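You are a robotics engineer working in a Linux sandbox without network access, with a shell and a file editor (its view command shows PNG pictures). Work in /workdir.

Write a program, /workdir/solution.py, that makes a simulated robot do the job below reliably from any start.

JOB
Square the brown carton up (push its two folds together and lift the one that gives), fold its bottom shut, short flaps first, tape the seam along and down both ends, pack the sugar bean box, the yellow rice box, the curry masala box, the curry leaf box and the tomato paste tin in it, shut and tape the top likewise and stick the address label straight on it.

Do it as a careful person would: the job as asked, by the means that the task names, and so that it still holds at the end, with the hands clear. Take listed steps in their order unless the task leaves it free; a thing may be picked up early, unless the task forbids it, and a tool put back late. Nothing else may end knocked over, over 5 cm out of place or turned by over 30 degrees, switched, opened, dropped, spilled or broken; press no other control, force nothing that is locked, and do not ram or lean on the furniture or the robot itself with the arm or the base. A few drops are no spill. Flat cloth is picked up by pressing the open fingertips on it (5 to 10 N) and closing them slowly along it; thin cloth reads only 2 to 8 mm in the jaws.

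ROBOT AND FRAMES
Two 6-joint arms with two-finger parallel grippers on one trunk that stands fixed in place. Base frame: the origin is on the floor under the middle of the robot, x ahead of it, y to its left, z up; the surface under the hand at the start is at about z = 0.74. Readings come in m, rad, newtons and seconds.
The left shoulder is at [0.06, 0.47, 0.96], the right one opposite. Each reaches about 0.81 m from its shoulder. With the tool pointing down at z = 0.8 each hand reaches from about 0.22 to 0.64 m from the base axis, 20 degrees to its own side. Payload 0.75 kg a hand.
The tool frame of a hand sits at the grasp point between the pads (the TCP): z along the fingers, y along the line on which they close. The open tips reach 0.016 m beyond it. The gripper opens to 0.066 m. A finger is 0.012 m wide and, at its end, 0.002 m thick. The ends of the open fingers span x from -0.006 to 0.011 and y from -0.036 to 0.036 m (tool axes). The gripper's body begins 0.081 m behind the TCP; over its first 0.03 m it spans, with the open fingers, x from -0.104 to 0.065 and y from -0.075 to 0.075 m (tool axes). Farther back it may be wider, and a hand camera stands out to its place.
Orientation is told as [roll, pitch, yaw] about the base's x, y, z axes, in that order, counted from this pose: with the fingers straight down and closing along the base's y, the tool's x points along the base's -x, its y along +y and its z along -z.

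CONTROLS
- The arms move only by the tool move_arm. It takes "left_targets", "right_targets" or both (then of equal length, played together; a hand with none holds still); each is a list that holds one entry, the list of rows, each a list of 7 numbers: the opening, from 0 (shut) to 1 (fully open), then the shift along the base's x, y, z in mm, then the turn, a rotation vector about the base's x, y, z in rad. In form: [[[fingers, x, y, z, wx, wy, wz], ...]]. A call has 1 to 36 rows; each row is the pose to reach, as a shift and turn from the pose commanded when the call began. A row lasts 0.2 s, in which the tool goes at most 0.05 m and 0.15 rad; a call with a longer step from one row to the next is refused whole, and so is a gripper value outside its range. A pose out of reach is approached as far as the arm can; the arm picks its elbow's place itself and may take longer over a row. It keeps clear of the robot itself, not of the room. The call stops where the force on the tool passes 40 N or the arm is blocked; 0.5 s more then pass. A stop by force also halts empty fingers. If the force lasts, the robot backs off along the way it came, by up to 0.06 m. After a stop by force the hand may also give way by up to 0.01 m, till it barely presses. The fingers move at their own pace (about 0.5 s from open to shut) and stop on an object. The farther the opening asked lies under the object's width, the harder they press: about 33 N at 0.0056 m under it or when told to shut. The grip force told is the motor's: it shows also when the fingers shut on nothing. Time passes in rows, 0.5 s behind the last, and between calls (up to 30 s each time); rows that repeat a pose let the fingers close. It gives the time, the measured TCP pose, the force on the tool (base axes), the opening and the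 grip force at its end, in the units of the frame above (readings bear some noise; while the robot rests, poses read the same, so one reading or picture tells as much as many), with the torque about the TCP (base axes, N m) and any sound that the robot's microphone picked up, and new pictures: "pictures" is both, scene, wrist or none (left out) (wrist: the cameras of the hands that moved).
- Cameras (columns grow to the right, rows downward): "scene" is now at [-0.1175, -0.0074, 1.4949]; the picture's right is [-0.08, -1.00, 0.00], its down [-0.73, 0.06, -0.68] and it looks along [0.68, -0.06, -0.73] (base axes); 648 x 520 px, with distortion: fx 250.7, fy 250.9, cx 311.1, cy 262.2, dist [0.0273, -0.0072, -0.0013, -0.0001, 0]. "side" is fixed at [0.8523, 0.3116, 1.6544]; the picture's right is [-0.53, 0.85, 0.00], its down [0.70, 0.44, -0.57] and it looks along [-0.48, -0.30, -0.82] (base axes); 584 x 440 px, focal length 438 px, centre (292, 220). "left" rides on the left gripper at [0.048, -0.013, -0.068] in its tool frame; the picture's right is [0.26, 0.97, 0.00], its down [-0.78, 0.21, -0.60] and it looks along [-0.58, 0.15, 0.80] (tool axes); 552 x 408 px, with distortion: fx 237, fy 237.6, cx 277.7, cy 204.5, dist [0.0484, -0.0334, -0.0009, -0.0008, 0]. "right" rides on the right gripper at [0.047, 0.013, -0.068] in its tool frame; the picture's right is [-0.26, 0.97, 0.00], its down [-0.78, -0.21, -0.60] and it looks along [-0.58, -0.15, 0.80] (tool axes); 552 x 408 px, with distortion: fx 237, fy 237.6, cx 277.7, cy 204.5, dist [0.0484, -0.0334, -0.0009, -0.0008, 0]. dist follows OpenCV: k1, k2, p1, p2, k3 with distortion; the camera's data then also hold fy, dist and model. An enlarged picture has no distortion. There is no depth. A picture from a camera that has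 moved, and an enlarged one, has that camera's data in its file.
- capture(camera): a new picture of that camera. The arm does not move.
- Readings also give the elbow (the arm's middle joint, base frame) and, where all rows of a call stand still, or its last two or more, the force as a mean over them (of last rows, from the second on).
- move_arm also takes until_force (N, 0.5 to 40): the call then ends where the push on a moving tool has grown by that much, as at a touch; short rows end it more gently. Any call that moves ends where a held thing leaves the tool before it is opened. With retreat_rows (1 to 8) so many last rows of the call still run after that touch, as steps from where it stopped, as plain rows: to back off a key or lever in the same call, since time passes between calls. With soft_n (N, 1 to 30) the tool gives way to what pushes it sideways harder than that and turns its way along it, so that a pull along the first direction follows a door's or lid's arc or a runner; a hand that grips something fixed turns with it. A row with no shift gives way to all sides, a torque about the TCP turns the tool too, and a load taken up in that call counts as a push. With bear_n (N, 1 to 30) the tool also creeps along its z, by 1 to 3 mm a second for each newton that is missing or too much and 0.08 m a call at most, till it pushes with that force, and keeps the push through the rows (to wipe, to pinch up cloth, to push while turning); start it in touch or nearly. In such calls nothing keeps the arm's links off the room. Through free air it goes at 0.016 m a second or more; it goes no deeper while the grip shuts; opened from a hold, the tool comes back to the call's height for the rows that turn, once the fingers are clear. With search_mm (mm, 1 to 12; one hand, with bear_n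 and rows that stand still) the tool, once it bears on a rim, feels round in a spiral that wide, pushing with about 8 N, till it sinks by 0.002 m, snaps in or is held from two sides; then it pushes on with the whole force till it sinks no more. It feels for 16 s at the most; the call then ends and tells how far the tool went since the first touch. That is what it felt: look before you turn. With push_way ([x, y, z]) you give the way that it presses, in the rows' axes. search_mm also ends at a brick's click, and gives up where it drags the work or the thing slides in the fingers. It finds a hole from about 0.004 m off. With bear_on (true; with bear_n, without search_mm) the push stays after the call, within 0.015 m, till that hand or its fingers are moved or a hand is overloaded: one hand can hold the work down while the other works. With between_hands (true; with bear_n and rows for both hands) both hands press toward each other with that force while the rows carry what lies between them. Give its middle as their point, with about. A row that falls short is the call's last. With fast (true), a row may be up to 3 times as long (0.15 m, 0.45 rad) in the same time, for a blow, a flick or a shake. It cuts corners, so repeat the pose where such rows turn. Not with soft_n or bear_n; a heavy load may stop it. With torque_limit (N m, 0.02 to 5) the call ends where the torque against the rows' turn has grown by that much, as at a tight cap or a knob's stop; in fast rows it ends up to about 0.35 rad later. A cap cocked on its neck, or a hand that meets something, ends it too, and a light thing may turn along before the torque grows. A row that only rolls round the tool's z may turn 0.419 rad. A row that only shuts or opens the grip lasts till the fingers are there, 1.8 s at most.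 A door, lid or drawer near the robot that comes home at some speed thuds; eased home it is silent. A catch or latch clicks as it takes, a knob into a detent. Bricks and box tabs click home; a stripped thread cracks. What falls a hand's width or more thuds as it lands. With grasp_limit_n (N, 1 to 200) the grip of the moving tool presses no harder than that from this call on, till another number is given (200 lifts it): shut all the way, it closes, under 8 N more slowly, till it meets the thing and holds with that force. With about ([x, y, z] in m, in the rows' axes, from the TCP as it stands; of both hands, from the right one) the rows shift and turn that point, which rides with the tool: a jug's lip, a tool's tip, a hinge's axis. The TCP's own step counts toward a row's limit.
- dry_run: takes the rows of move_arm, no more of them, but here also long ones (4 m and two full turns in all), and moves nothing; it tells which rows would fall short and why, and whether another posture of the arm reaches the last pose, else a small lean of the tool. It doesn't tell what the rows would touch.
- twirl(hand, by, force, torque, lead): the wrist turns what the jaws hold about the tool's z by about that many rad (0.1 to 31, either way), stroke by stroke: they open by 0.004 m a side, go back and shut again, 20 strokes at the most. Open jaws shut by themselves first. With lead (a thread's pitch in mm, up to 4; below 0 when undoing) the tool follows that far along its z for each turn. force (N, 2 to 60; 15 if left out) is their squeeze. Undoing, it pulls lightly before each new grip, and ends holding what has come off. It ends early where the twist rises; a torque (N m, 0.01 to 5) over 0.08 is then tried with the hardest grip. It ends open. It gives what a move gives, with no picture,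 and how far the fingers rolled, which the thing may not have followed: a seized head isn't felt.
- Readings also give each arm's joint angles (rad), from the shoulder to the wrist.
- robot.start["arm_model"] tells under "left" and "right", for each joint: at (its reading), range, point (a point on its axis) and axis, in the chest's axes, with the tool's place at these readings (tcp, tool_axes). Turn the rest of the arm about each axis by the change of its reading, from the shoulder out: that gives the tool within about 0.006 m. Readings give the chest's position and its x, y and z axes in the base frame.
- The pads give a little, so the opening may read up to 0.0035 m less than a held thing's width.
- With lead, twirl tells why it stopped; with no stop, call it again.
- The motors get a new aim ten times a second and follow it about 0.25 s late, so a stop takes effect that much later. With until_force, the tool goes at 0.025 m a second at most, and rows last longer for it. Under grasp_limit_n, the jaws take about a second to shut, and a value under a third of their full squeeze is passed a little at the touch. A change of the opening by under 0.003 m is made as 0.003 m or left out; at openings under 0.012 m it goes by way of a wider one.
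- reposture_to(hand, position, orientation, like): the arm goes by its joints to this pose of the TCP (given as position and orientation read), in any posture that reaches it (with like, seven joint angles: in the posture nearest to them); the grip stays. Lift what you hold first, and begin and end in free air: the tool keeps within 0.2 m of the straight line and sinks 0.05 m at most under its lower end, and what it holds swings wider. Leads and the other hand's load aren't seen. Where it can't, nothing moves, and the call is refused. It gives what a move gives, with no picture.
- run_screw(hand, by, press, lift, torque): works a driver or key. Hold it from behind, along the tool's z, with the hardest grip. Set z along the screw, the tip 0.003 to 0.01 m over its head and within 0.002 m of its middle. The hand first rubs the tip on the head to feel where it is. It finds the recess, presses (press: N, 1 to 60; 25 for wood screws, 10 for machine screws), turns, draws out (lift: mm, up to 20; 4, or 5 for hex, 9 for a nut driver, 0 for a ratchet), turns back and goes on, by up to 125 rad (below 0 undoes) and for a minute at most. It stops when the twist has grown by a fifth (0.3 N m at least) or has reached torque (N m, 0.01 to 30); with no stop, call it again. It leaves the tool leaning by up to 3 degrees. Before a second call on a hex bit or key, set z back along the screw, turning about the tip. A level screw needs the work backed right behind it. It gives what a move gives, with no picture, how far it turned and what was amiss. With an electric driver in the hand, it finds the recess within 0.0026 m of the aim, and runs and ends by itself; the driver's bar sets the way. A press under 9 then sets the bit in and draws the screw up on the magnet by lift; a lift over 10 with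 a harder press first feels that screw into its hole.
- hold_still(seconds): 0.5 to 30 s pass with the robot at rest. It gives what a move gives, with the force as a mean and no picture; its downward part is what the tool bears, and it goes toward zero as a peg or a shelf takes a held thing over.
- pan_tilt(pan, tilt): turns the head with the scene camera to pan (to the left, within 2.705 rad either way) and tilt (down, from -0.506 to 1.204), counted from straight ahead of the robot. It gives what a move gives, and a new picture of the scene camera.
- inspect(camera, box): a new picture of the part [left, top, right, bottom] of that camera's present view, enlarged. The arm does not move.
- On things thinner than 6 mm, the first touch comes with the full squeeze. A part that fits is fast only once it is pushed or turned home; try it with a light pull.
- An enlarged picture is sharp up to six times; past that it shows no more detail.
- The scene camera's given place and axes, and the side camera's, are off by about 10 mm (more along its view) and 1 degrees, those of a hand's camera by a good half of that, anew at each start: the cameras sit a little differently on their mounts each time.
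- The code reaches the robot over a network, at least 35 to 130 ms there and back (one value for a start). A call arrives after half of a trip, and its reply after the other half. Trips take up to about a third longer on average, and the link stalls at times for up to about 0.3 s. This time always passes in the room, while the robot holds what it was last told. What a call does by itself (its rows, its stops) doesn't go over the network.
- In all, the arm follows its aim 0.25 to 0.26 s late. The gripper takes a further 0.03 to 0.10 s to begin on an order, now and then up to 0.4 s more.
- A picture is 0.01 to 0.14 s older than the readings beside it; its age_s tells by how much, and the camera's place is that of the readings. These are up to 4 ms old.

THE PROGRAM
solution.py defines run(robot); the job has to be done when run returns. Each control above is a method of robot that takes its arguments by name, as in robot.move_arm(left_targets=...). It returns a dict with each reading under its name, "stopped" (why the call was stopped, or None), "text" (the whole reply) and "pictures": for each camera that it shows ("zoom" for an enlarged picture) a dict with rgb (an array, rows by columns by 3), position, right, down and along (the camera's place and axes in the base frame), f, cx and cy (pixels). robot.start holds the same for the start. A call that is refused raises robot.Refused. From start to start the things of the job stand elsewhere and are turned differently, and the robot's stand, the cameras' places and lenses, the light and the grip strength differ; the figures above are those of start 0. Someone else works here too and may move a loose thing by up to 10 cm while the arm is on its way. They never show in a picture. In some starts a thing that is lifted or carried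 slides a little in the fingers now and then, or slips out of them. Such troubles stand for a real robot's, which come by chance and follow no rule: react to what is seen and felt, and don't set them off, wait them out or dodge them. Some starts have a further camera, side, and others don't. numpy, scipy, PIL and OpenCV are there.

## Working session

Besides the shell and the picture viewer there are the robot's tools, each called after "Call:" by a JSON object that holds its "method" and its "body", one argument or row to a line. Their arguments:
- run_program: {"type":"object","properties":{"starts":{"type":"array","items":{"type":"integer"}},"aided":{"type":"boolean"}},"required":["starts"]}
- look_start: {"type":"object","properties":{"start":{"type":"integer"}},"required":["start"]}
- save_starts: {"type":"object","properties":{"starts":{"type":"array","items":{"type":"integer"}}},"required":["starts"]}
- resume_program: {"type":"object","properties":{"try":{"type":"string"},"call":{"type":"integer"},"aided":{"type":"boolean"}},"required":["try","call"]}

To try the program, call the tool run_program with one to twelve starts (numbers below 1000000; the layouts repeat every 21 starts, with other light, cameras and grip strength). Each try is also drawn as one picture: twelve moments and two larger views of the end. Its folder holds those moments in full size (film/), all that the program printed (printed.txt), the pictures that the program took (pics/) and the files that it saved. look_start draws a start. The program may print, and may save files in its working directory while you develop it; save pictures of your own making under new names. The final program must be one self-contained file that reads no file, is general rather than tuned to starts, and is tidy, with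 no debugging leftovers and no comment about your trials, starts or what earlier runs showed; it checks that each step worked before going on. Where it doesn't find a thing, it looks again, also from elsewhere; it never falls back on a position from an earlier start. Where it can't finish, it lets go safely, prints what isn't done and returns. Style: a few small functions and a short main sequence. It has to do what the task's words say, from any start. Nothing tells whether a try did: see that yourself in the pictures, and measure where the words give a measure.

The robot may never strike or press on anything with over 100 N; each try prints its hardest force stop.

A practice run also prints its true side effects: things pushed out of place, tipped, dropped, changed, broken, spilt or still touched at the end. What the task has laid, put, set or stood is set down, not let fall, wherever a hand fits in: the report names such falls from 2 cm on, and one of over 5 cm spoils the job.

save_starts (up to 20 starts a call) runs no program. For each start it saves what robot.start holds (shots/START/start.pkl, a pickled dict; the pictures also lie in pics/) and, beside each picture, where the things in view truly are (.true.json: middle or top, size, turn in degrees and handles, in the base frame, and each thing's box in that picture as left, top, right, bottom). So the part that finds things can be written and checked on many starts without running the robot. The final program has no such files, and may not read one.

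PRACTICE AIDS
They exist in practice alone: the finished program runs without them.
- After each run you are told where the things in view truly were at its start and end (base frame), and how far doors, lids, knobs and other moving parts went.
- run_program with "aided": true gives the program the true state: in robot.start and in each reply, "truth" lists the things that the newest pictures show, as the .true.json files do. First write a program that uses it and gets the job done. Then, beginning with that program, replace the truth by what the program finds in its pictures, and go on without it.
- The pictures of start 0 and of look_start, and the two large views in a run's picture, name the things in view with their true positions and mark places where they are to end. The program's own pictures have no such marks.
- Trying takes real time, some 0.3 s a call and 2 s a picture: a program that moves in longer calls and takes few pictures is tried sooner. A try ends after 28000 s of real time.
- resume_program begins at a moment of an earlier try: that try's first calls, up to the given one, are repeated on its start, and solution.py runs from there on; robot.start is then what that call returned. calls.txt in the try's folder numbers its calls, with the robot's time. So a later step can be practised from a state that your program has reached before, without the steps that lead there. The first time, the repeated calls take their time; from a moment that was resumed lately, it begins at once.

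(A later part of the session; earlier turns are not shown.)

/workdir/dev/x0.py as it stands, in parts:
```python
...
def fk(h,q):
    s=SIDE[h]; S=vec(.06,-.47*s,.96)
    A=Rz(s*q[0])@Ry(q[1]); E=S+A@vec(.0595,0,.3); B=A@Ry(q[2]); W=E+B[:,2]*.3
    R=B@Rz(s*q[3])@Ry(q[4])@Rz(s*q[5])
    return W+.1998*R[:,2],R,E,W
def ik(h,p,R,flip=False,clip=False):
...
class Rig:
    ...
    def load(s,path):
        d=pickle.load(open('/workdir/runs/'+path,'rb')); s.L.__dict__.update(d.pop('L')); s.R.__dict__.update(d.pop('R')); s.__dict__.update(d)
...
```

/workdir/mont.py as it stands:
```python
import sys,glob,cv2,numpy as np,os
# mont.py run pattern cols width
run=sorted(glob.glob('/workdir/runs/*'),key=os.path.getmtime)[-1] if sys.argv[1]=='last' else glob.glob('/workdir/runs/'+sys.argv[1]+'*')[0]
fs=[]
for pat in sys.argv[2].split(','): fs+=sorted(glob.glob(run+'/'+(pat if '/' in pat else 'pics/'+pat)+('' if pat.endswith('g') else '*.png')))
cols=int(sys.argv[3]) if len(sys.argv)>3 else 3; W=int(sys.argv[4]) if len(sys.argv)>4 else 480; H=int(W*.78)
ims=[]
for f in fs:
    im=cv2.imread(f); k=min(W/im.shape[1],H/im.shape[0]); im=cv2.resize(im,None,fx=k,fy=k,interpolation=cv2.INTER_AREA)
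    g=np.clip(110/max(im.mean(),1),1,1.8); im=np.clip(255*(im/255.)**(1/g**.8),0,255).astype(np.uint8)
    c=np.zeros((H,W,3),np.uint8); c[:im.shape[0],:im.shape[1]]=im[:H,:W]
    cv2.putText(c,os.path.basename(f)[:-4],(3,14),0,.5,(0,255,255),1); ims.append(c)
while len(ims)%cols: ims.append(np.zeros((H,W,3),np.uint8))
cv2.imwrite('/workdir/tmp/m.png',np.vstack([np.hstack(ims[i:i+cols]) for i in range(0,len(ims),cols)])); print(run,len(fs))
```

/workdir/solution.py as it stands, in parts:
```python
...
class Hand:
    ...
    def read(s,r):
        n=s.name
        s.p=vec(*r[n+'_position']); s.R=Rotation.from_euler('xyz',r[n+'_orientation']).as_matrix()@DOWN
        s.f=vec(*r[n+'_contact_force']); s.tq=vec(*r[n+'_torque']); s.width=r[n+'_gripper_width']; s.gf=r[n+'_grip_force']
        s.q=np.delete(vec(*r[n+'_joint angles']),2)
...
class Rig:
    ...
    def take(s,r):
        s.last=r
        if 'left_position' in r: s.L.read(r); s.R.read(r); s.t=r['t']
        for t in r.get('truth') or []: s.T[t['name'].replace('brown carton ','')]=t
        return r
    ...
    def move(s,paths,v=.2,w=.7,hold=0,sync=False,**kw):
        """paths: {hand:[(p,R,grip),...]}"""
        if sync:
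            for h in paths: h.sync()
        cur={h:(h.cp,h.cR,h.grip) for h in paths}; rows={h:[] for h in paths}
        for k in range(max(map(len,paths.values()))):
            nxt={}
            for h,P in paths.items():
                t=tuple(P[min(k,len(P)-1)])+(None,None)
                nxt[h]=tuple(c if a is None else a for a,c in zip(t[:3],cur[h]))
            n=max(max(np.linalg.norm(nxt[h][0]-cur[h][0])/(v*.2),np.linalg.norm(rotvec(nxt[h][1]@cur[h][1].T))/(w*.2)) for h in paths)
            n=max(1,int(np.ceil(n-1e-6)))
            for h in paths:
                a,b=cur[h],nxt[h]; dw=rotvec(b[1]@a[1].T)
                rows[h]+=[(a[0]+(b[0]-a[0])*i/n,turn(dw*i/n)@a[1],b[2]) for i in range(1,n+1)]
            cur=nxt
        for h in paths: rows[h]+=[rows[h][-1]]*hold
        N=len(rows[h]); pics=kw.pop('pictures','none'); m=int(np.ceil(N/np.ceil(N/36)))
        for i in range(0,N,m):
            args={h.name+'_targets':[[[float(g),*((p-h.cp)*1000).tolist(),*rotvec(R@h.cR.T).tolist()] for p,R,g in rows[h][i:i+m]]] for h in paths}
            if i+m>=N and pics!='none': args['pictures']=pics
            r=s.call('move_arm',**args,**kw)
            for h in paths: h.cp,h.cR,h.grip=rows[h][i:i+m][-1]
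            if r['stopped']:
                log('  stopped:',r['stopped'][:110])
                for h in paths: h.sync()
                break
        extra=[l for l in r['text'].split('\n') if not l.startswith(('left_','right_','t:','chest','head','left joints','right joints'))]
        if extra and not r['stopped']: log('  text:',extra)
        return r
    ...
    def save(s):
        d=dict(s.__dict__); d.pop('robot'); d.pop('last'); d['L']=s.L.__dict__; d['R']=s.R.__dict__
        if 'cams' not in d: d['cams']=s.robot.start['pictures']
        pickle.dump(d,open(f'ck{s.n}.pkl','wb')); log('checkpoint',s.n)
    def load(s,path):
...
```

```bash
cd /workdir/tmp; cat > ana5.py <<'EOF'
from ana1 import *
def grav(h,q):
    def U(q):
        p,R,E,W=fk(h,q); return 9.81*(.4*E[2]+1.0*(E[2]+W[2])/2+.9*(W+.08*R[:,2])[2])
    return np.array([(U(q+1e-4*e)-U(q))/1e-4 for e in np.eye(6)])
D,T=pickle.load(open(f'/workdir/runs/006_start11/D.pkl','rb'))
for h in ('left','right'):
    S=[(a[h],b[h]) for i,(a,b) in enumerate(zip(D[:-1],D[1:])) if b['kind']=='move' and i%3]
    QM=np.array([ik(h,b['p'],b['R']) for a,b in S]); QC=np.array([ik(h,b['cp'],b['cR']) for a,b in S]); G=np.sign(QC-np.array([ik(h,a['cp'],a['cR']) for a,b in S])); E=QC-QM
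    g=np.array([grav(h,q) for q in QM]); print(g.mean(0),g.std(0))
    for i in range(6):
        A=np.c_[G[:,i],g[:,i],G[:,i]*abs(g[:,i])]; c=np.linalg.solve(A.T@A+1e-3*np.eye(3),A.T@E[:,i]); print(h,i,c,'res %.4f'%np.std(E[:,i]-A@c))
    if h=='left': print(np.round(np.c_[G[:14,3:],E[:14,3:]*1000,g[:14,3:5],QM[:14,3:]],1))
EOF
python3 ana5.py
```

```text
[ 0.     -6.2328 -4.0164  0.0737 -0.0392  0.    ] [0.     1.6288 0.362  0.293  0.2272 0.    ]
left 0 [0.0027 0.     0.    ] res 0.0016
left 1 [0.0112 0.0031 0.0009] res 0.0025
left 2 [ 0.0152  0.0011 -0.0022] res 0.0035
left 3 [0.0014 0.0135 0.0024] res 0.0047
left 4 [0.0042 0.0089 0.0042] res 0.0030
left 5 [0.0049 0.     0.    ] res 0.0045
[[  1.    1.    1.    8.7   4.8  -1.2   0.2   0.3   0.4   1.7   0.6]
 [ -1.    1.    1.    2.5  10.1   1.6   0.2   0.3   0.3   1.8   0.7]
 [  1.   -1.   -1.    2.8   3.   -6.3   0.2  -0.2   0.3   1.    1.3]
 [ -1.   -1.   -1.   -0.2 -11.6  -4.    0.2  -0.3   0.3   0.9   1.2]
 [  1.    1.    1.   -6.    3.3  15.9   0.3   0.1   1.2   0.5  -0.8]
 [  1.    1.   -1.   11.6   5.1 -10.5   0.3   0.1   1.2   0.6  -0.9]
 [ -1.   -1.    1.   -5.7  -9.3   1.8  -0.3  -0.1  -0.4   1.3  -1.2]
 [ -1.   -1.    1.   -5.4  -3.8   3.3  -0.3  -0.2  -0.5   1.2  -1.1]
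 [  1.   -1.   -1.   -2.8 -11.8   1.6  -0.2  -0.3  -0.3   1.2  -0.9]
 [  1.    1.   -1.    4.7   0.8  -3.3  -0.1  -0.3  -0.2   1.3  -1. ]
 [  1.    1.    1.    4.4   7.3   5.6   0.2   0.3   0.3   1.6   1.3]
 [ -1.    1.    1.   -3.4   2.5   7.5   0.2   0.3   0.3   1.7   1.4]
 [  1.   -1.    1.    3.3  -3.1   5.4  -0.2   0.3  -0.3   1.5  -0.5]
 [ -1.   -1.    1.   -4.3  -8.9   9.2  -0.2   0.2  -0.3   1.4  -0.4]]
[ 0.     -6.4    -3.9249  0.1032 -0.0238  0.    ] [0.     1.4918 0.4669 0.2697 0.2689 0.    ]
right 0 [0.0029 0.     0.    ] res 0.0019
right 1 [0.0095 0.0031 0.0011] res 0.0016
right 2 [-0.002   0.0013  0.0023] res 0.0031
right 3 [0.0013 0.0104 0.0002] res 0.0041
right 4 [0.0024 0.0042 0.0001] res 0.0033
right 5 [0.0012 0.     0.    ] res 0.0048
```

```bash
cd /workdir && cat > dev/core.py <<'EOF'
import cv2
import numpy as np
from scipy.optimize import least_squares
from scipy.spatial.transform import Rotation

X, Y, Z = np.eye(3)
TABLE = 0.74
DOWN = np.diag([-1.0, 1.0, -1.0])
ROW_TIME = 0.2
JOINT_LIMITS = np.array([[-3.05, 3.05], [-1.81, 1.22], [0.04, 3.10], [-3.05, 3.05], [-1.83, 2.19], [-3.05, 3.05]])
JOINT_STIFFNESS = np.array([250.0, 270.0, 250.0, 80.0, 120.0, 60.0])


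class Failed(Exception):
    """A step of the job could not be done."""


# ---------------------------------------------------------------- geometry

def vec(*values):
    return np.array(values, float)


def norm(v):
    return float(np.linalg.norm(v))


def unit(v):
    return np.asarray(v, float) / np.linalg.norm(v)


def turn(rotation_vector):
    return Rotation.from_rotvec(rotation_vector).as_matrix()


def rot(axis, degrees):
    return turn(unit(axis) * np.radians(degrees))


def rotvec(R):
    return Rotation.from_matrix(R).as_rotvec()


def tool(along, closing):
    """Tool axes with the fingers pointing along one direction and closing along another."""
    z = unit(along)
    y = unit(closing - np.dot(closing, z) * z)
    return np.column_stack([np.cross(y, z), y, z])


def about_y(a):
    c, s = np.cos(a), np.sin(a)
    return np.array([[c, 0, s], [0, 1, 0], [-s, 0, c]])


def about_z(a):
    c, s = np.cos(a), np.sin(a)
    return np.array([[c, -s, 0], [s, c, 0], [0, 0, 1]])


def wrap(a, period=2 * np.pi):
    return (a + period / 2) % period - period / 2


# ---------------------------------------------------------------- arms

def chain(side, q):
    """Tool position and axes, and the points and axes of the six joints (side: 1 right, -1 left)."""
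    shoulder = vec(0.06, -0.47 * side, 0.96)
    upper = about_z(side * q[0]) @ about_y(q[1])
    elbow = shoulder + upper @ vec(0.0595, 0, 0.3)
    fore = upper @ about_y(q[2])
    wrist = elbow + 0.3 * fore[:, 2]
    hand = fore @ about_z(side * q[3]) @ about_y(q[4])
    points = np.array([shoulder, shoulder, elbow, wrist, wrist, wrist])
    axes = np.array([side * Z, upper[:, 1], upper[:, 1], side * fore[:, 2], hand[:, 1], side * hand[:, 2]])
    return wrist + 0.1998 * hand[:, 2], hand @ about_z(side * q[5]), points, axes


def joints_for(side, p, R, near=None):
    """Joint angles for a tool pose; of the two wrist postures, the one nearer to the given angles."""
    d = p - 0.1998 * R[:, 2] - vec(0.06, -0.47 * side, 0.96)
    upper, offset = np.hypot(0.0595, 0.3), np.arctan2(0.0595, 0.3)
    waist = np.arctan2(d[1], d[0])
    bend = np.arccos(np.clip((d @ d - upper ** 2 - 0.09) / (0.6 * upper), -1, 1))
    lean = np.arctan2(np.hypot(d[0], d[1]), d[2]) - np.arctan2(0.3 * np.sin(bend), upper + 0.3 * np.cos(bend))
    M = (about_z(waist) @ about_y(lean + bend)).T @ R
    options = [vec(side * waist, lean - offset, bend + offset, side * np.arctan2(f * M[1, 2], f * M[0, 2]),
                   f * np.arccos(np.clip(M[2, 2], -1, 1)), side * np.arctan2(f * M[2, 1], -f * M[2, 0]))
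               for f in (1, -1)]
    if near is None:
        return options[0]
    return min((near + wrap(q - near) for q in options), key=lambda q: norm(q - near))


def joint_margin(q):
    """How far (rad) a posture is from joint limits and from a stretched elbow."""
    return min((q - JOINT_LIMITS[:, 0]).min(), (JOINT_LIMITS[:, 1] - q).min(), q[2] - 0.35)


class Arm:
    """One arm, with a model of how far its soft joints trail their command."""

    def __init__(self, name, side):
        self.name, self.side = name, side
        self.grip = 1.0
        self.offset = np.zeros(6)
        self.way = np.zeros(6)
        self.trim = np.zeros(6)
        self.load = (0.0, np.zeros(3))
        self.friction = vec(0.003, 0.018, 0.0075, 0.002, 0.003, 0.003)
        self.sag = vec(0, 0.0031, 0.0012, 0.012, 0.006, 0)
        self.doubt = [np.diag([(0.4 * f) ** 2, (0.3 * s) ** 2]) for f, s in zip(self.friction, self.sag)]

    def read(self, reply):
        n = self.name
        self.read_p = vec(*reply[n + '_position'])
        self.read_R = Rotation.from_euler('xyz', reply[n + '_orientation']).as_matrix() @ DOWN
        coarse = np.delete(vec(*reply[n + '_joint angles']), 2)
        fine = joints_for(self.side, self.read_p, self.read_R, coarse)
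        self.q = (fine if np.abs(fine - coarse).max() < 0.008 else coarse) + self.offset
        self.p, self.R = chain(self.side, self.q)[:2]
        self.force = vec(*reply[n + '_contact_force'])
        self.width = reply[n + '_gripper_width']

    def terms(self, q, way):
        """Per joint: friction term, own weight's torque, and the give under what the hand carries."""
        p, R, points, axes = chain(self.side, q)

        def torque(weight, at):
            return np.einsum('ij,ij->i', axes, np.cross(at - points, weight * Z))

        own = (torque(3.9, points[2]) * [1, 1, 0, 0, 0, 0]
               + torque(9.8, (points[2] + points[3]) / 2) * [1, 1, 1, 0, 0, 0] + torque(8.8, p - 0.12 * R[:, 2]))
        carried = torque(self.load[0], p + R @ self.load[1])
        drag = way * vec(1, 0.62 + 0.06 * abs(own[1] + carried[1]), 1, 1, 1, 1)
        return drag, own, carried / JOINT_STIFFNESS

    def lead(self, q, way):
        """How far the command has to lie beyond the joint angles wanted."""
        drag, own, give = self.terms(q, way)
        return self.friction * drag + self.sag * own + give

    def command(self, q, way):
        return chain(self.side, q - self.offset + self.lead(q, way) + self.trim)[:2]

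    def observed_lead(self):
        return joints_for(self.side, *self.sent, self.q) + self.offset - self.q

    def learn(self, moved):
        """Refine the joint model after a move through free air."""
        miss = self.observed_lead() - self.lead(self.q, self.way)
        drag, own, _ = self.terms(self.q, self.way)
        for i in np.flatnonzero(moved & (np.abs(miss) < 0.025)):
            h = vec(drag[i], own[i])
            gain = self.doubt[i] @ h / (h @ self.doubt[i] @ h + 0.003 ** 2)
            self.friction[i] += gain[0] * miss[i]
            self.sag[i] += gain[1] * miss[i]
            self.doubt[i] = self.doubt[i] - np.outer(gain, h @ self.doubt[i])

    def aim_at(self, q):
        self.aim_q = q
        self.aim_p, self.aim_R = chain(self.side, q)[:2]

    def resume_from_reading(self):
        """After a stop the command is not told; take it from where the arm rests."""
        self.way, self.trim = np.zeros(6), np.zeros(6)
        self.aim_at(self.q)
        self.sent = self.command(self.q, self.way)


def lay_rows(paths, speed, spin, by_joints):
    """Cut each arm's waypoints (position, axes, grip; None keeps a value) into rows of joint angles and grip."""
    now = {a: (a.aim_p, a.aim_R, a.grip, a.aim_q) for a in paths}
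    rows = {a: [] for a in paths}
    for k in range(max(map(len, paths.values()))):
        goal, count = {}, 1.0
        for a, path in paths.items():
            given = tuple(path[min(k, len(path) - 1)]) + (None, None)
            p, R, grip = (old if new is None else new for new, old in zip(given[:3], now[a]))
            q = joints_for(a.side, p, R, None if by_joints else now[a][3])
            goal[a] = (p, R, grip, q)
            count = max(count, norm(p - now[a][0]) / speed / ROW_TIME, norm(rotvec(R @ now[a][1].T)) / spin / ROW_TIME,
                        np.abs(q - now[a][3]).max() / spin / ROW_TIME if by_joints else 0)
        count = int(np.ceil(count - 1e-6))
        for a in paths:
            (p0, R0, _, q0), (p1, R1, grip, q1) = now[a], goal[a]
            q = q0
            for t in np.arange(1, count + 1) / count:
                q = q0 + t * (q1 - q0) if by_joints else joints_for(
                    a.side, p0 + t * (p1 - p0), turn(t * rotvec(R1 @ R0.T)) @ R0, q)
                rows[a].append((q, grip))
            now[a] = (p1, R1, grip, q)
    return rows


class Rig:
    """The robot: both arms and the cameras."""

    def __init__(self, robot):
        self.robot = robot
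        self.left, self.right = Arm('left', -1), Arm('right', 1)
        self.arms = (self.left, self.right)
        self.note(robot.start)

    def note(self, reply):
        if 'left_position' in reply:
            for arm in self.arms:
                arm.read(reply)
        return reply

    def call(self, name, **arguments):
        return self.note(getattr(self.robot, name)(**arguments))

    def anchor(self, arm, p=None, R=None, like=None):
        """Go to an absolute pose in free air, so that the command is known exactly."""
        q = joints_for(arm.side, arm.aim_p if p is None else p, arm.aim_R if R is None else R,
                       arm.q if like is None else like)
        arm.way, arm.trim = np.zeros(6), np.zeros(6)
        p, R = arm.command(q, arm.way)
        self.call('reposture_to', hand=arm.name, position=p.tolist(), like=np.insert(q, 2, 0).tolist(),
                  orientation=Rotation.from_matrix(R @ DOWN).as_euler('xyz').tolist())
        arm.sent = (p, R)
        arm.aim_at(q)

    def play(self, rows, **options):
        """Send rows of (joint angles, grip, friction way); False if the robot stopped them."""
        poses = {a: [a.sent] for a in rows}
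        plan = {a: [] for a in rows}
        for k in range(len(next(iter(rows.values())))):
            goal = {a: a.command(rows[a][k][0], rows[a][k][2]) for a in rows}
            parts = int(max(max(norm(goal[a][0] - poses[a][-1][0]) / 0.049,
                                norm(rotvec(goal[a][1] @ poses[a][-1][1].T)) / 0.148) for a in rows)) + 1
            for a in rows:
                (p0, R0), (p1, R1) = poses[a][-1], goal[a]
                for t in np.arange(1, parts + 1) / parts:
                    poses[a].append((p0 + t * (p1 - p0), turn(t * rotvec(R1 @ R0.T)) @ R0))
                    plan[a].append((poses[a][-1], rows[a][k]))
        total = len(next(iter(plan.values())))
        for part in np.array_split(np.arange(total), -(-total // 36)):
            targets = {a.name + '_targets': [[[float(plan[a][k][1][1]), *(1000 * (plan[a][k][0][0] - a.sent[0])).tolist(),
                                               *rotvec(plan[a][k][0][1] @ a.sent[1].T).tolist()] for k in part]]
                       for a in rows}
            reply = self.call('move_arm', **targets, **options)
            for a in rows:
                a.sent, (q, a.grip, a.way) = plan[a][part[-1]]
                a.aim_at(q)
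            if reply['stopped']:
                for a in rows:
                    a.resume_from_reading()
                return False
        return True

    def move(self, paths, speed=0.2, spin=0.7, hold=0, free=False, by_joints=False, **options):
        """Move the arms through their waypoints together; free says that they touch nothing at the end."""
        rows, travel = {}, {}
        for arm, laid in lay_rows(paths, speed, spin, by_joints).items():
            q0, way, run = arm.aim_q, arm.way, np.zeros(6)
            rows[arm] = []
            for q, grip in laid + laid[-1:] * hold:
                step = q - q0
                run = np.where(step * run < 0, step, run + step)
                q0, way = q, np.clip(way + step / 0.0015, -1, 1)
                rows[arm].append((q, grip, way))
            travel[arm] = np.abs(run) > 0.03
            if free:
                arm.trim = np.zeros(6)
        done = self.play(rows, **options)
        if done and free:
            for arm in paths:
                arm.learn(travel[arm])
        return done

    def go(self, arm, p=None, R=None, grip=None, **options):
        return self.move({arm: [(p, R, grip)]}, **options)

    def shift(self, arm, d, **options):
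        return self.go(arm, arm.aim_p + d, **options)

    def settle(self, *arms, within=0.0015, tries=2):
        """In free air, take out what is left of the joints' lag."""
        for _ in range(tries):
            rows = {}
            for a in arms:
                if norm(a.aim_p - a.p) > within or norm(rotvec(a.aim_R @ a.R.T)) > 8 * within:
                    error = a.aim_q - a.q
                    way = np.where(np.abs(error) > 0.0015, np.sign(error), a.way)
                    seen = a.observed_lead() - a.lead(a.q, a.way)
                    a.trim = np.where(way * a.way > 0, seen, 0.3 * seen).clip(-0.03, 0.03)
                    rows[a] = [(a.aim_q, a.grip, way)] * 2
            if rows:
                self.play(rows)


# ---------------------------------------------------------------- cameras

def camera_axes(pic):
    return np.column_stack([pic['right'], pic['down'], pic['along']])


def moved_camera(pic, shift, rotation):
    R = turn(rotation)
    return dict(pic, position=pic['position'] + shift, right=R @ pic['right'], down=R @ pic['down'],
                along=R @ pic['along'])


def project(pic, points):
    d = (np.asarray(points, float) - pic['position']) @ camera_axes(pic)
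    depth = np.maximum(d[..., 2], 1e-3)
    x, y = d[..., 0] / depth, d[..., 1] / depth
    if 'dist' in pic:
        k1, k2, p1, p2, k3 = pic['dist']
        r = np.minimum(x * x + y * y, 2.6)
        s = 1 + r * (k1 + r * (k2 + r * k3))
        x, y = x * s + 2 * p1 * x * y + p2 * (r + 2 * x * x), y * s + p1 * (r + 2 * y * y) + 2 * p2 * x * y
    return np.stack([pic['cx'] + pic['f'] * x, pic['cy'] + pic.get('fy', pic['f']) * y], -1)


def rays(pic, pixels):
    K = np.array([[pic['f'], 0, pic['cx']], [0, pic.get('fy', pic['f']), pic['cy']], [0, 0, 1.0]])
    xy = cv2.undistortPoints(np.asarray(pixels, float).reshape(-1, 1, 2), K,
                             np.asarray(pic.get('dist', np.zeros(5)), float)).reshape(-1, 2)
    d = np.c_[xy, np.ones(len(xy))] @ camera_axes(pic).T
    return (d / np.linalg.norm(d, axis=1)[:, None]).reshape(np.shape(pixels)[:-1] + (3,))


def on_level(pic, pixels, z):
    d = rays(pic, pixels)
    return pic['position'] + d * ((z - pic['position'][2]) / d[..., 2])[..., None]


def sample(image, pixels):
    pixels = np.asarray(pixels, np.float32)
    grid = pixels.reshape(-1, pixels.shape[-2], 2) - np.float32(0.5)
    return cv2.remap(image, grid[..., 0], grid[..., 1], cv2.INTER_LINEAR).reshape(pixels.shape[:-1] + image.shape[2:])

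EOF
cat > dev/dbg.py <<'EOF'
# ---- development helpers
import pickle, os
np.set_printoptions(precision=4, suppress=True, linewidth=200)
_log=open('log.txt','w',buffering=1)
def log(*a): print(*a,file=_log)
class DRig(Rig):
    def __init__(s,robot,ck=None):
        s.T={}; s.n=0; s.cams=robot.start['pictures'] ; s.k={}
        Rig.__init__(s,robot)
        if ck:
            d=pickle.load(open('/workdir/runs/'+ck+'.pkl','rb'))
            s.left.__dict__.update(d.pop('left')); s.right.__dict__.update(d.pop('right')); s.__dict__.update(d)
    def note(s,r):
        s.last=r; s.t=r.get('t',getattr(s,'t',0))
        for t in r.get('truth') or []: s.T[t['name'].replace('brown carton ','')]=t
        if r.get('stopped'): log(f'[{s.n}]  STOP',r['stopped'][:130])
        extra=[l for l in r['text'].split('\n') if not l.startswith(('left_','right_','t:','chest','head','left joints','right joints','stop')) and 'times; it' not in l and l]
        if extra: log(f'[{s.n}]  text:',str(extra)[:300])
        return Rig.note(s,r)
    def call(s,name,**kw):
        s.n+=1; return Rig.call(s,name,**kw)
    def show(s,tag='',*hs):
        for h in hs or s.arms:
            log(f'[{s.n}] {tag} {h.name[0]} p{np.round(h.p,3)} dp{np.round((h.p-h.aim_p)*1000).astype(int)} dR{np.round(np.degrees(rotvec(h.R@h.aim_R.T)),1)} f{np.round(h.force).astype(int)} w{h.width} q{np.round(h.q,1)}')
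    def snap(s,cam,box=None):
        r=s.call('inspect',camera=cam,box=[int(b) for b in box]) if box else s.call('capture',camera=cam)
        return r['pictures']['zoom' if box else cam]
    def zoom(s,cam,p,half):
        c=s.cams[cam]; u,v=project(c,p); H,W=c['rgb'].shape[:2]; a=c['f']*half/((p-c['position'])@c['along']); b=a*H/W
        return s.snap(cam,[max(0,u-a),max(0,v-b),min(W,u+a),min(H,v+b)])
    def ang(s,tag=''):
        sh=lambda n:''.join(w[0] if w!='back' else 'k' for w in n.split()[2:])
        log(f'[{s.n}]',tag,' '.join(sorted(f"{sh(t['name'])}={t['now']:.0f}" for t in s.last.get('truth',[]) if 'now' in t)),*[(t['centre'],t['yaw'],t['tilt']) for t in s.last.get('truth',[]) if t['name']=='brown carton'])
    def thing(s,name):
        t=[t for t in s.last.get('truth',[]) if name in t['name']]
        log(f'[{s.n}]',[{k:v for k,v in a.items() if k!='name'} for a in t])
    def save(s):
        d=dict(s.__dict__); d.pop('robot'); d.pop('last'); d.pop('arms'); d['left']=s.left.__dict__; d['right']=s.right.__dict__
        pickle.dump(d,open(f'ck{s.n}.pkl','wb')); log('checkpoint',s.n)
def rectify(c,o,a,b,na,nb,step):
    A,B=np.meshgrid(np.arange(-na,na+1)*step,np.arange(-nb,nb+1)*step)
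    return sample(c['rgb'],project(c,o+A[...,None]*a+B[...,None]*b))
def park(g):
    for h in g.arms: g.anchor(h,vec(.33,-.42*h.side,1.05),DOWN)
def flat_truth(g):
    c=g.T['brown carton']; a=np.radians(c['yaw']); u=vec(np.cos(a),np.sin(a),0); C=vec(*c['centre']); C[2]=TABLE
    return C,u,np.cross(Z,u)
EOF
cat > b.sh <<'EOF'
#!/bin/bash
cat /workdir/dev/core.py /workdir/dev/dbg.py "$@" > /workdir/solution.py && python3 -m py_compile /workdir/solution.py
EOF
cat > l.sh <<'EOF'
#!/bin/bash
d=$(ls -dt /workdir/runs/* | head -1); echo $d $(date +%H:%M); cut -c1-${1:-170} $d/log.txt
EOF
chmod +x l.sh
cat > dev/e5.py <<'EOF'
def run(robot):
    g=DRig(robot); L,R=g.arms; park(g); g.show('park')
    C,u,n=flat_truth(g)
    lf=C-u*.122; rf=C+u*.292; hinge=C+u*.12
    RL=tool(-Z+u*.3,-u); RR=tool(-Z-u*.7,-u)
    tl=lambda p:p-.016*RL[:,2]; tr=lambda p:p-.016*RR[:,2]
    g.move({L:[(tl(lf-u*.015+Z*.12),RL,0),(tl(lf-u*.015+Z*.03),)],R:[(tr(rf+u*.015+Z*.12),RR,0),(tr(rf+u*.015+Z*.03),)]},free=True); g.show('above')
    g.settle(L,R); g.show('settled')
    g.move({L:[(tl(lf-u*.015-Z*.006),)],R:[(tr(rf+u*.015-Z*.006),)]},speed=.05); g.show('down')
    g.move({h:[(vec(*h.aim_p[:2],h.p[2]),)] for h in (L,R)},speed=.05); g.show('rest')
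    g.move({L:[(L.aim_p+u*.015,)],R:[(R.aim_p-u*.024,)]},speed=.03); g.show('push')
    g.zoom('scene',rf,.08); g.ang(); g.save()
    p0=R.aim_p.copy()
    for th in (5,10,20,30,45,60,75,90,105,120):
        t=np.radians(th)
        p=p0+.165*(u*(np.cos(t)-1)+Z*np.sin(t))
        g.go(R,p,speed=.06); g.show(th,R); g.zoom('scene',C+u*.05+Z*.08,.3); g.ang()
        if th==90: g.save()
    g.shift(R,u*.15+Z*.06); g.zoom('scene',C+u*.05+Z*.08,.3); g.ang()
    g.call('hold_still',seconds=10);g.zoom('scene',C+u*.05+Z*.08,.3); g.ang()
EOF
./b.sh dev/e5.py
```

```text
(no output)
```

Call:
{"method": "run_program", "body": {
  "starts": [11],
  "aided": true
}}

```text
start 11: the program ran to its end; ended at 39 s after 33 calls; force stops 0; side effects: none; picture: runs/007_start11/film.png
truly, at the start (base frame, m): brown carton middle [0.376, 0.075, 0.742], turned -90.0 degrees; sugar bean box middle [0.261, 0.299, 0.761], turned -174.0 degrees; brown carton inside top [0.331, 0.075, 0.828], turned -90.0 degrees; yellow rice box middle [0.339, 0.416, 0.761], turned -121.0 degrees; curry masala box middle [0.463, 0.358, 0.755], turned 91.0 degrees; curry leaf box middle [0.564, 0.127, 0.754], turned -107.0 degrees; tomato paste tin middle [0.271, -0.285, 0.759], turned -90.0 degrees; address label middle [0.591, 0.3, 0.815], turned -90.0 degrees; brown carton back wall middle [0.376, -0.095, 0.752], turned to 178.0 degrees (shut 90.0, open 0.0); brown carton back bottom flap middle [0.282, -0.095, 0.752], turned to 0.0 degrees (shut 90.0, open 0.0); brown carton right bottom flap middle [0.286, -0.13, 0.745], turned to -0.0 degrees (shut 90.0, open 0.0); brown carton back top flap middle [0.47, -0.095, 0.752], turned to 0.0 degrees (shut 90.0, open 0.0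); brown carton right top flap middle [0.466, -0.13, 0.745], turned to -0.0 degrees (shut 90.0, open 0.0); brown carton front bottom flap middle [0.282, 0.075, 0.742], turned to 0.0 degrees (shut 90.0, open 0.0); brown carton left wall middle [0.376, 0.11, 0.749], turned to 2.0 degrees (shut 90.0, open 0.0); brown carton left bottom flap middle [0.286, 0.11, 0.749], turned to 0.0 degrees (shut 90.0, open 0.0)
truly, at the end (base frame, m): brown carton middle [0.415, 0.086, 0.757], turned -71.0 degrees; sugar bean box middle [0.261, 0.299, 0.761], turned -174.0 degrees; brown carton inside top [0.366, 0.066, 0.839], turned -71.0 degrees; yellow rice box middle [0.339, 0.416, 0.761], turned -121.0 degrees; curry masala box middle [0.463, 0.358, 0.755], turned 91.0 degrees; curry leaf box middle [0.565, 0.126, 0.754], turned -107.0 degrees; tomato paste tin middle [0.271, -0.285, 0.759], turned -90.0 degrees; address label middle [0.591, 0.3, 0.815], turned -90.0 degrees; brown carton left wall middle [0.403, 0.118, 0.765], turned to 2.0 degrees (shut 90.0, open 0.0); brown carton left top flap middle [0.488, 0.147, 0.775], turned to -1.4 degrees (shut 90.0, open 0.0); brown carton left bottom flap middle [0.318, 0.09, 0.757], turned to -1.1 degrees (shut 90.0, open 0.0); brown carton front top flap middle [0.504, 0.115, 0.768], turned to 1.8 degrees (shut 90.0, open 0.0); brown carton front bottom flap middle [0.327, 0.056, 0.749], turned to 1.3 degrees (shut 90.0, open 0.0); red tape gun middle [0.422, -0.333, 0.769], turned 10.0 degrees; label feeder middle [0.617, 0.3, 0.777], turned -90.0 degrees; brown carton right wall middle [0.481, -0.109, 0.753], turned to 2.0 degrees (shut 90.0, open 0.0)
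truly, parts that move: brown carton back wall turns from 90 (shut) to 0 (open) degrees: 178 at the start, 178 to 178 on the way, 178 at the end; brown carton back bottom flap turns from 90 (shut) to 0 (open) degrees: 0 at the start, 0 to 0 on the way, 0 at the end; brown carton right bottom flap turns from 90 (shut) to 0 (open) degrees: -0 at the start, -0 to 1.1 on the way, 1.1 at the end; brown carton back top flap turns from 90 (shut) to 0 (open) degrees: 0 at the start, 0 to 0 on the way, 0 at the end; brown carton right top flap turns from 90 (shut) to 0 (open) degrees: -0 at the start, -0 to -0 on the way, -0 at the end; brown carton front bottom flap turns from 90 (shut) to 0 (open) degrees: 0 at the start, 0 to 1.3 on the way, 1.3 at the end; brown carton left wall turns from 90 (shut) to 0 (open) degrees: 2 at the start, 2 to 2 on the way, 2 at the end; brown carton left bottom flap turns from 90 (shut) to 0 (open) degrees: 0 at the start, -1.1 to 0 on the way, -1.1 at the end
```

```bash
cd /workdir && ./l.sh; python3 mont.py last '*zoom' 5 300
```

```text
/workdir/runs/007_start11 23:08
[2] park l p[0.333 0.419 1.048] dp[ 3 -1 -2] dR[0.2 0.4 0.2] f[ 5 -1  1] w0.0661 q[ 0.2 -0.3  1.9 -0.   1.5  0.2]
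[2] park r p[ 0.332 -0.419  1.048] dp[ 2  1 -2] dR[-0.1  0.6  0.1] f[5 2 1] w0.0661 q[ 0.2 -0.3  1.9  0.   1.5  0.2]
[3] above l p[0.374 0.217 0.787] dp[-2  1  1] dR[ 0.   0.2 -0.2] f[2 0 2] w0.0 q[0.6 0.4 2.  0.5 0.6 0.2]
[3] above r p[ 0.374 -0.241  0.783] dp[-2  0  0] dR[-0.1  0.2 -0.1] f[2 0 2] w0.0 q[ 0.3  0.4  2.2  1.1  0.6 -0.6]
[5] settled l p[0.376 0.216 0.788] dp[ 0 -1  2] dR[-0.1 -0.3 -0.1] f[ 0  0 -5] w0.0 q[0.6 0.4 2.  0.5 0.6 0.2]
[5] settled r p[ 0.377 -0.241  0.785] dp[1 0 2] dR[-0.2 -0.1 -0.1] f[ 0 -1 -4] w0.0 q[ 0.3  0.4  2.2  1.1  0.6 -0.6]
[6] down l p[0.375 0.217 0.751] dp[-1  0  2] dR[ 0.2  0.3 -0.3] f[-8  9 15] w0.0 q[0.6 0.5 2.  0.5 0.5 0.1]
[6] down r p[ 0.379 -0.238  0.757] dp[3 3 9] dR[ 0.6 -0.8 -0.1] f[-9 -8 24] w0.0 q[ 0.3  0.5  2.1  1.3  0.6 -0.8]
[7] rest l p[0.377 0.216 0.753] dp[ 1 -1  1] dR[-0.2 -0.1  0.1] f[ 0  0 -3] w0.0 q[0.6 0.5 2.  0.5 0.5 0.1]
[7] rest r p[ 0.376 -0.24   0.759] dp[0 1 2] dR[-0.1 -0.2  0.2] f[ 4  2 -5] w0.0 q[ 0.4  0.5  2.2  1.2  0.6 -0.7]
[8] push l p[0.378 0.208 0.751] dp[2 7 0] dR[0.5 0.  0.6] f[-8 12 12] w0.0 q[0.6 0.5 2.  0.5 0.5 0.2]
[8] push r p[ 0.378 -0.226  0.757] dp[ 3 -8  0] dR[ 0.   0.4 -1.1] f[-4 -9  4] w0.0 q[ 0.4  0.5  2.1  1.2  0.6 -0.7]
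[9]  kbf=0 kw=178 lbf=0 ltf=0 lw=2 rbf=-0 rtf=-0 ([0.376, 0.078, 0.742], -90.0, 0)
checkpoint 9
[10] 5 r p[ 0.376 -0.218  0.771] dp[ 0 -2  0] dR[-0.1 -0.1 -0.3] f[ 4 -2 -5] w0.0 q[ 0.4  0.5  2.1  1.2  0.6 -0.6]
[11]  ftf=0 kw=178 lbf=0 ltf=0 lw=2 rbf=-0 rtf=-0 ([0.377, 0.085, 0.745], -91.0, 2)
[12] 10 r p[ 0.376 -0.217  0.784] dp[ 0 -3 -1] dR[-0.3  0.1 -0.5] f[ 3 -3 -4] w0.0 q[ 0.4  0.5  2.1  1.1  0.6 -0.6]
[13]  ftf=0 kw=178 lbf=0 ltf=0 lw=2 rbf=-0 rtf=-0 ([0.377, 0.085, 0.749], -91.0, 3)
[14] 20 r p[ 0.378 -0.215  0.811] dp[ 2 -7 -2] dR[-0.4  0.  -0.7] f[-2 -9 -2] w0.0 q[ 0.4  0.4  2.1  1.   0.6 -0.4]
[15]  ftf=0 kw=178 lbf=0 ltf=0 lw=2 rbf=-0 rtf=-0 ([0.378, 0.085, 0.757], -90.0, 7)
[16] 30 r p[ 0.382 -0.209  0.837] dp[  6 -14  -2] dR[-0.8 -0.3 -1.4] f[  0 -18  -1] w0.0 q[ 0.4  0.3  2.1  0.9  0.7 -0.3]
[17]  ftf=0 kw=178 lbf=0 ltf=0 lw=2 rbf=-0 rtf=-0 ([0.38, 0.086, 0.764], -89.0, 11)
[18] 45 r p[ 0.395 -0.199  0.873] dp[ 19 -31   0] dR[-1.4 -1.4 -2.7] f[  0 -31   4] w0.0 q[ 0.5  0.3  2.   0.8  0.7 -0.1]
[19]  ftf=0 kbf=0 kw=178 lbf=0 ltf=0 lw=2 rbf=-0 rtf=-0 ([0.384, 0.089, 0.774], -87.0, 16)
[20]  STOP stopped in row 4 (right hand): the arm was blocked (hand on something outside); the commanded pose is now the measured one
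[20] 60 r p[ 0.419 -0.191  0.901] dp[0 0 0] dR[0. 0. 0.] f[3 1 1] w0.0 q[0.5 0.3 1.9 0.7 0.7 0.1]
[21]  ftf=-0 kbf=0 kw=178 lbf=0 ltf=0 lw=2 rbf=-0 rtf=-0 ([0.391, 0.092, 0.782], -84.0, 20)
[22]  STOP stopped in row 8 (right hand): the arm was blocked (hand on something outside); the commanded pose is now the measured one
[22] 75 r p[ 0.439 -0.188  0.905] dp[0 0 0] dR[0. 0. 0.] f[4 1 0] w0.0 q[0.5 0.3 1.9 0.6 0.7 0.3]
[23]  ftf=-0 kbf=0 kw=178 lbf=0 ltf=0 lw=2 rbf=-0 rtf=-0 ([0.398, 0.094, 0.783], -80.0, 20)
[24]  STOP stopped in row 8 (right hand): the arm was blocked (hand on something outside); the commanded pose is now the measured one
[24] 90 r p[ 0.457 -0.183  0.912] dp[0 0 0] dR[0. 0. 0.] f[3 1 0] w0.0 q[0.5 0.3 1.8 0.5 0.6 0.5]
[25]  ftf=-0 kbf=0 kw=178 lbf=0 ltf=0 lw=2 rbf=-0 rtf=-0 ([0.404, 0.096, 0.786], -77.0, 21)
checkpoint 25
[26]  STOP stopped in row 8 (right hand): the arm was blocked (hand on something outside); the commanded pose is now the measured one
[26] 105 r p[ 0.475 -0.179  0.912] dp[0 0 0] dR[0. 0. 0.] f[4 1 0] w0.0 q[0.5 0.3 1.8 0.4 0.6 0.8]
[27]  ftf=-0 kbf=0 kw=178 lbf=0 ltf=0 lw=2 rbf=-0 rtf=-0 ([0.41, 0.098, 0.785], -74.0, 21)
[28]  STOP stopped in row 8 (right hand): the arm was blocked; the commanded pose is now the measured one
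[28] 120 r p[ 0.491 -0.177  0.905] dp[0 0 0] dR[0. 0. 0.] f[5 2 0] w0.0 q[0.6 0.3 1.7 0.2 0.5 1. ]
[29]  ftf=-0 kbf=0 kw=178 lbf=0 ltf=0 lw=2 rbf=-0 rtf=-0 ([0.416, 0.099, 0.784], -71.0, 21)
[31]  fbf=1 ftf=2 lbf=-1 ltf=-1 lw=2 rbf=1 ([0.415, 0.086, 0.757], -71.0, 6)
[33]  fbf=1 ftf=2 lbf=-1 ltf=-1 lw=2 rbf=1 ([0.415, 0.086, 0.757], -71.0, 6)
/workdir/runs/007_start11 13
```

View /workdir/tmp/m.png

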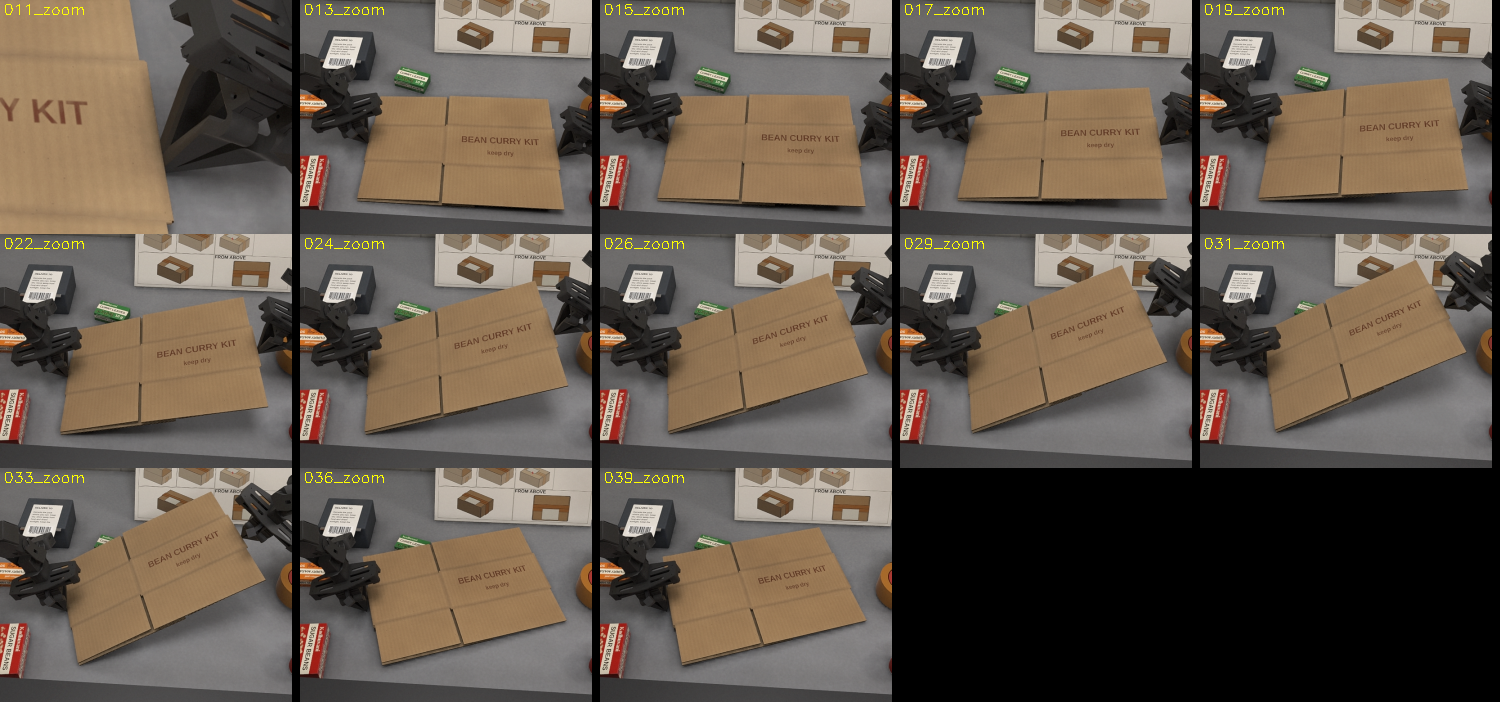

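```bash
cd /workdir
sed -i "s/={t\['now'\]:.0f}/={t['now']:.1f}/" dev/dbg.py
cat > dev/e6.py <<'EOF'
def run(robot):
    g=DRig(robot); L,R=g.arms; park(g)
    C,u,n=flat_truth(g)
    lf=C-u*.122; rf=C+u*.292
    RL=tool(-Z+u*1,-u); RR=tool(-Z-u*1,-u)
    tl=lambda p:p-.016*RL[:,2]; tr=lambda p:p-.016*RR[:,2]
    g.move({L:[(tl(lf-u*.015+Z*.12),RL,0),(tl(lf-u*.015+Z*.03),)],R:[(tr(rf+u*.015+Z*.12),RR,0),(tr(rf+u*.015+Z*.03),)]},free=True)
    g.move({L:[(tl(lf-u*.015-Z*.006),)],R:[(tr(rf+u*.015-Z*.004),)]},speed=.05); g.show('down')
    pl,pr=[vec(*h.aim_p[:2],h.p[2]) for h in (L,R)]
    g.move({L:[(pl,)],R:[(pr,)]}); g.save()
    for hl,hr in ((0,.007),(0,.009),(0,.005),(.002,.008)):
        g.move({L:[(pl+Z*hl,)],R:[(pr+Z*hr,)]},speed=.05); g.settle(L,R,within=.001)
        g.move({L:[(L.aim_p+u*.03,)],R:[(R.aim_p-u*.03,)]},speed=.03); g.show(f'push {hl} {hr}'); g.zoom('scene',rf,.1); g.ang()
        g.move({L:[(L.aim_p+u*.008,)],R:[(R.aim_p-u*.008+Z*.02,)]},speed=.03); g.show('lift'); g.zoom('scene',C+u*.05,.3); g.ang()
        if g.T['left wall']['now']>4: g.save(); break
        g.shift(R,-Z*.02,speed=.03); g.move({L:[(pl+Z*hl,)],R:[(pr+Z*hr,)]},speed=.05)
EOF
./b.sh dev/e6.py
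```

```text
(no output)
```

Call:
{"method": "run_program", "body": {
  "starts": [11],
  "aided": true
}}

```text
start 11: the program ran to its end; ended at 41 s after 41 calls; force stops 1, the hardest at 40 N; side effects: none; picture: runs/008_start11/film.png
truly, at the start (base frame, m): brown carton middle [0.376, 0.075, 0.742], turned -90.0 degrees; sugar bean box middle [0.261, 0.299, 0.761], turned -174.0 degrees; brown carton inside top [0.331, 0.075, 0.828], turned -90.0 degrees; yellow rice box middle [0.339, 0.416, 0.761], turned -121.0 degrees; curry masala box middle [0.463, 0.358, 0.755], turned 91.0 degrees; curry leaf box middle [0.564, 0.127, 0.754], turned -107.0 degrees; tomato paste tin middle [0.271, -0.285, 0.759], turned -90.0 degrees; address label middle [0.591, 0.3, 0.815], turned -90.0 degrees; brown carton back wall middle [0.376, -0.095, 0.752], turned to 178.0 degrees (shut 90.0, open 0.0); brown carton back bottom flap middle [0.282, -0.095, 0.752], turned to 0.0 degrees (shut 90.0, open 0.0); brown carton right bottom flap middle [0.286, -0.13, 0.745], turned to -0.0 degrees (shut 90.0, open 0.0); brown carton back top flap middle [0.47, -0.095, 0.752], turned to 0.0 degrees (shut 90.0, open 0.0); brown carton right top flap middle [0.466, -0.13, 0.745], turned to -0.0 degrees (shut 90.0, open 0.0); brown carton front bottom flap middle [0.282, 0.075, 0.742], turned to 0.0 degrees (shut 90.0, open 0.0); brown carton left wall middle [0.376, 0.11, 0.749], turned to 2.0 degrees (shut 90.0, open 0.0); brown carton left bottom flap middle [0.286, 0.11, 0.749], turned to 0.0 degrees (shut 90.0, open 0.0)
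truly, at the end (base frame, m): brown carton middle [0.376, 0.075, 0.742], turned -90.0 degrees; sugar bean box middle [0.261, 0.299, 0.761], turned -174.0 degrees; brown carton inside top [0.331, 0.075, 0.828], turned -90.0 degrees; yellow rice box middle [0.339, 0.416, 0.761], turned -121.0 degrees; curry masala box middle [0.463, 0.358, 0.755], turned 91.0 degrees; curry leaf box middle [0.564, 0.127, 0.754], turned -107.0 degrees; tomato paste tin middle [0.271, -0.285, 0.759], turned -90.0 degrees; address label middle [0.591, 0.3, 0.815], turned -90.0 degrees; brown carton right wall middle [0.376, -0.13, 0.745], turned to 2.0 degrees (shut 90.0, open 0.0); red tape gun middle [0.422, -0.336, 0.769], turned 12.0 degrees; brown carton left wall middle [0.376, 0.11, 0.749], turned to 2.0 degrees (shut 90.0, open 0.0); brown carton right bottom flap middle [0.286, -0.13, 0.745], turned to -0.0 degrees (shut 90.0, open 0.0); brown carton back wall middle [0.376, -0.095, 0.752], turned to 178.0 degrees (shut 90.0, open 0.0); brown carton right top flap middle [0.466, -0.13, 0.745], turned to -0.0 degrees (shut 90.0, open 0.0); brown carton left top flap middle [0.466, 0.11, 0.749], turned to 0.0 degrees (shut 90.0, open 0.0); brown carton left bottom flap middle [0.286, 0.11, 0.749], turned to 0.0 degrees (shut 90.0, open 0.0)
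truly, parts that move: brown carton back wall turns from 90 (shut) to 0 (open) degrees: 178 at the start, 178 to 178 on the way, 178 at the end; brown carton back bottom flap turns from 90 (shut) to 0 (open) degrees: 0 at the start, 0 to 0 on the way, 0 at the end; brown carton right bottom flap turns from 90 (shut) to 0 (open) degrees: -0 at the start, -0 to -0 on the way, -0 at the end; brown carton back top flap turns from 90 (shut) to 0 (open) degrees: 0 at the start, 0 to 0 on the way, 0 at the end; brown carton right top flap turns from 90 (shut) to 0 (open) degrees: -0 at the start, -0 to -0 on the way, -0 at the end; brown carton front bottom flap turns from 90 (shut) to 0 (open) degrees: 0 at the start, 0 to 0 on the way, 0 at the end; brown carton left wall turns from 90 (shut) to 0 (open) degrees: 2 at the start, 2 to 2 on the way, 2 at the end; brown carton left bottom flap turns from 90 (shut) to 0 (open) degrees: 0 at the start, 0 to 0 on the way, 0 at the end
```

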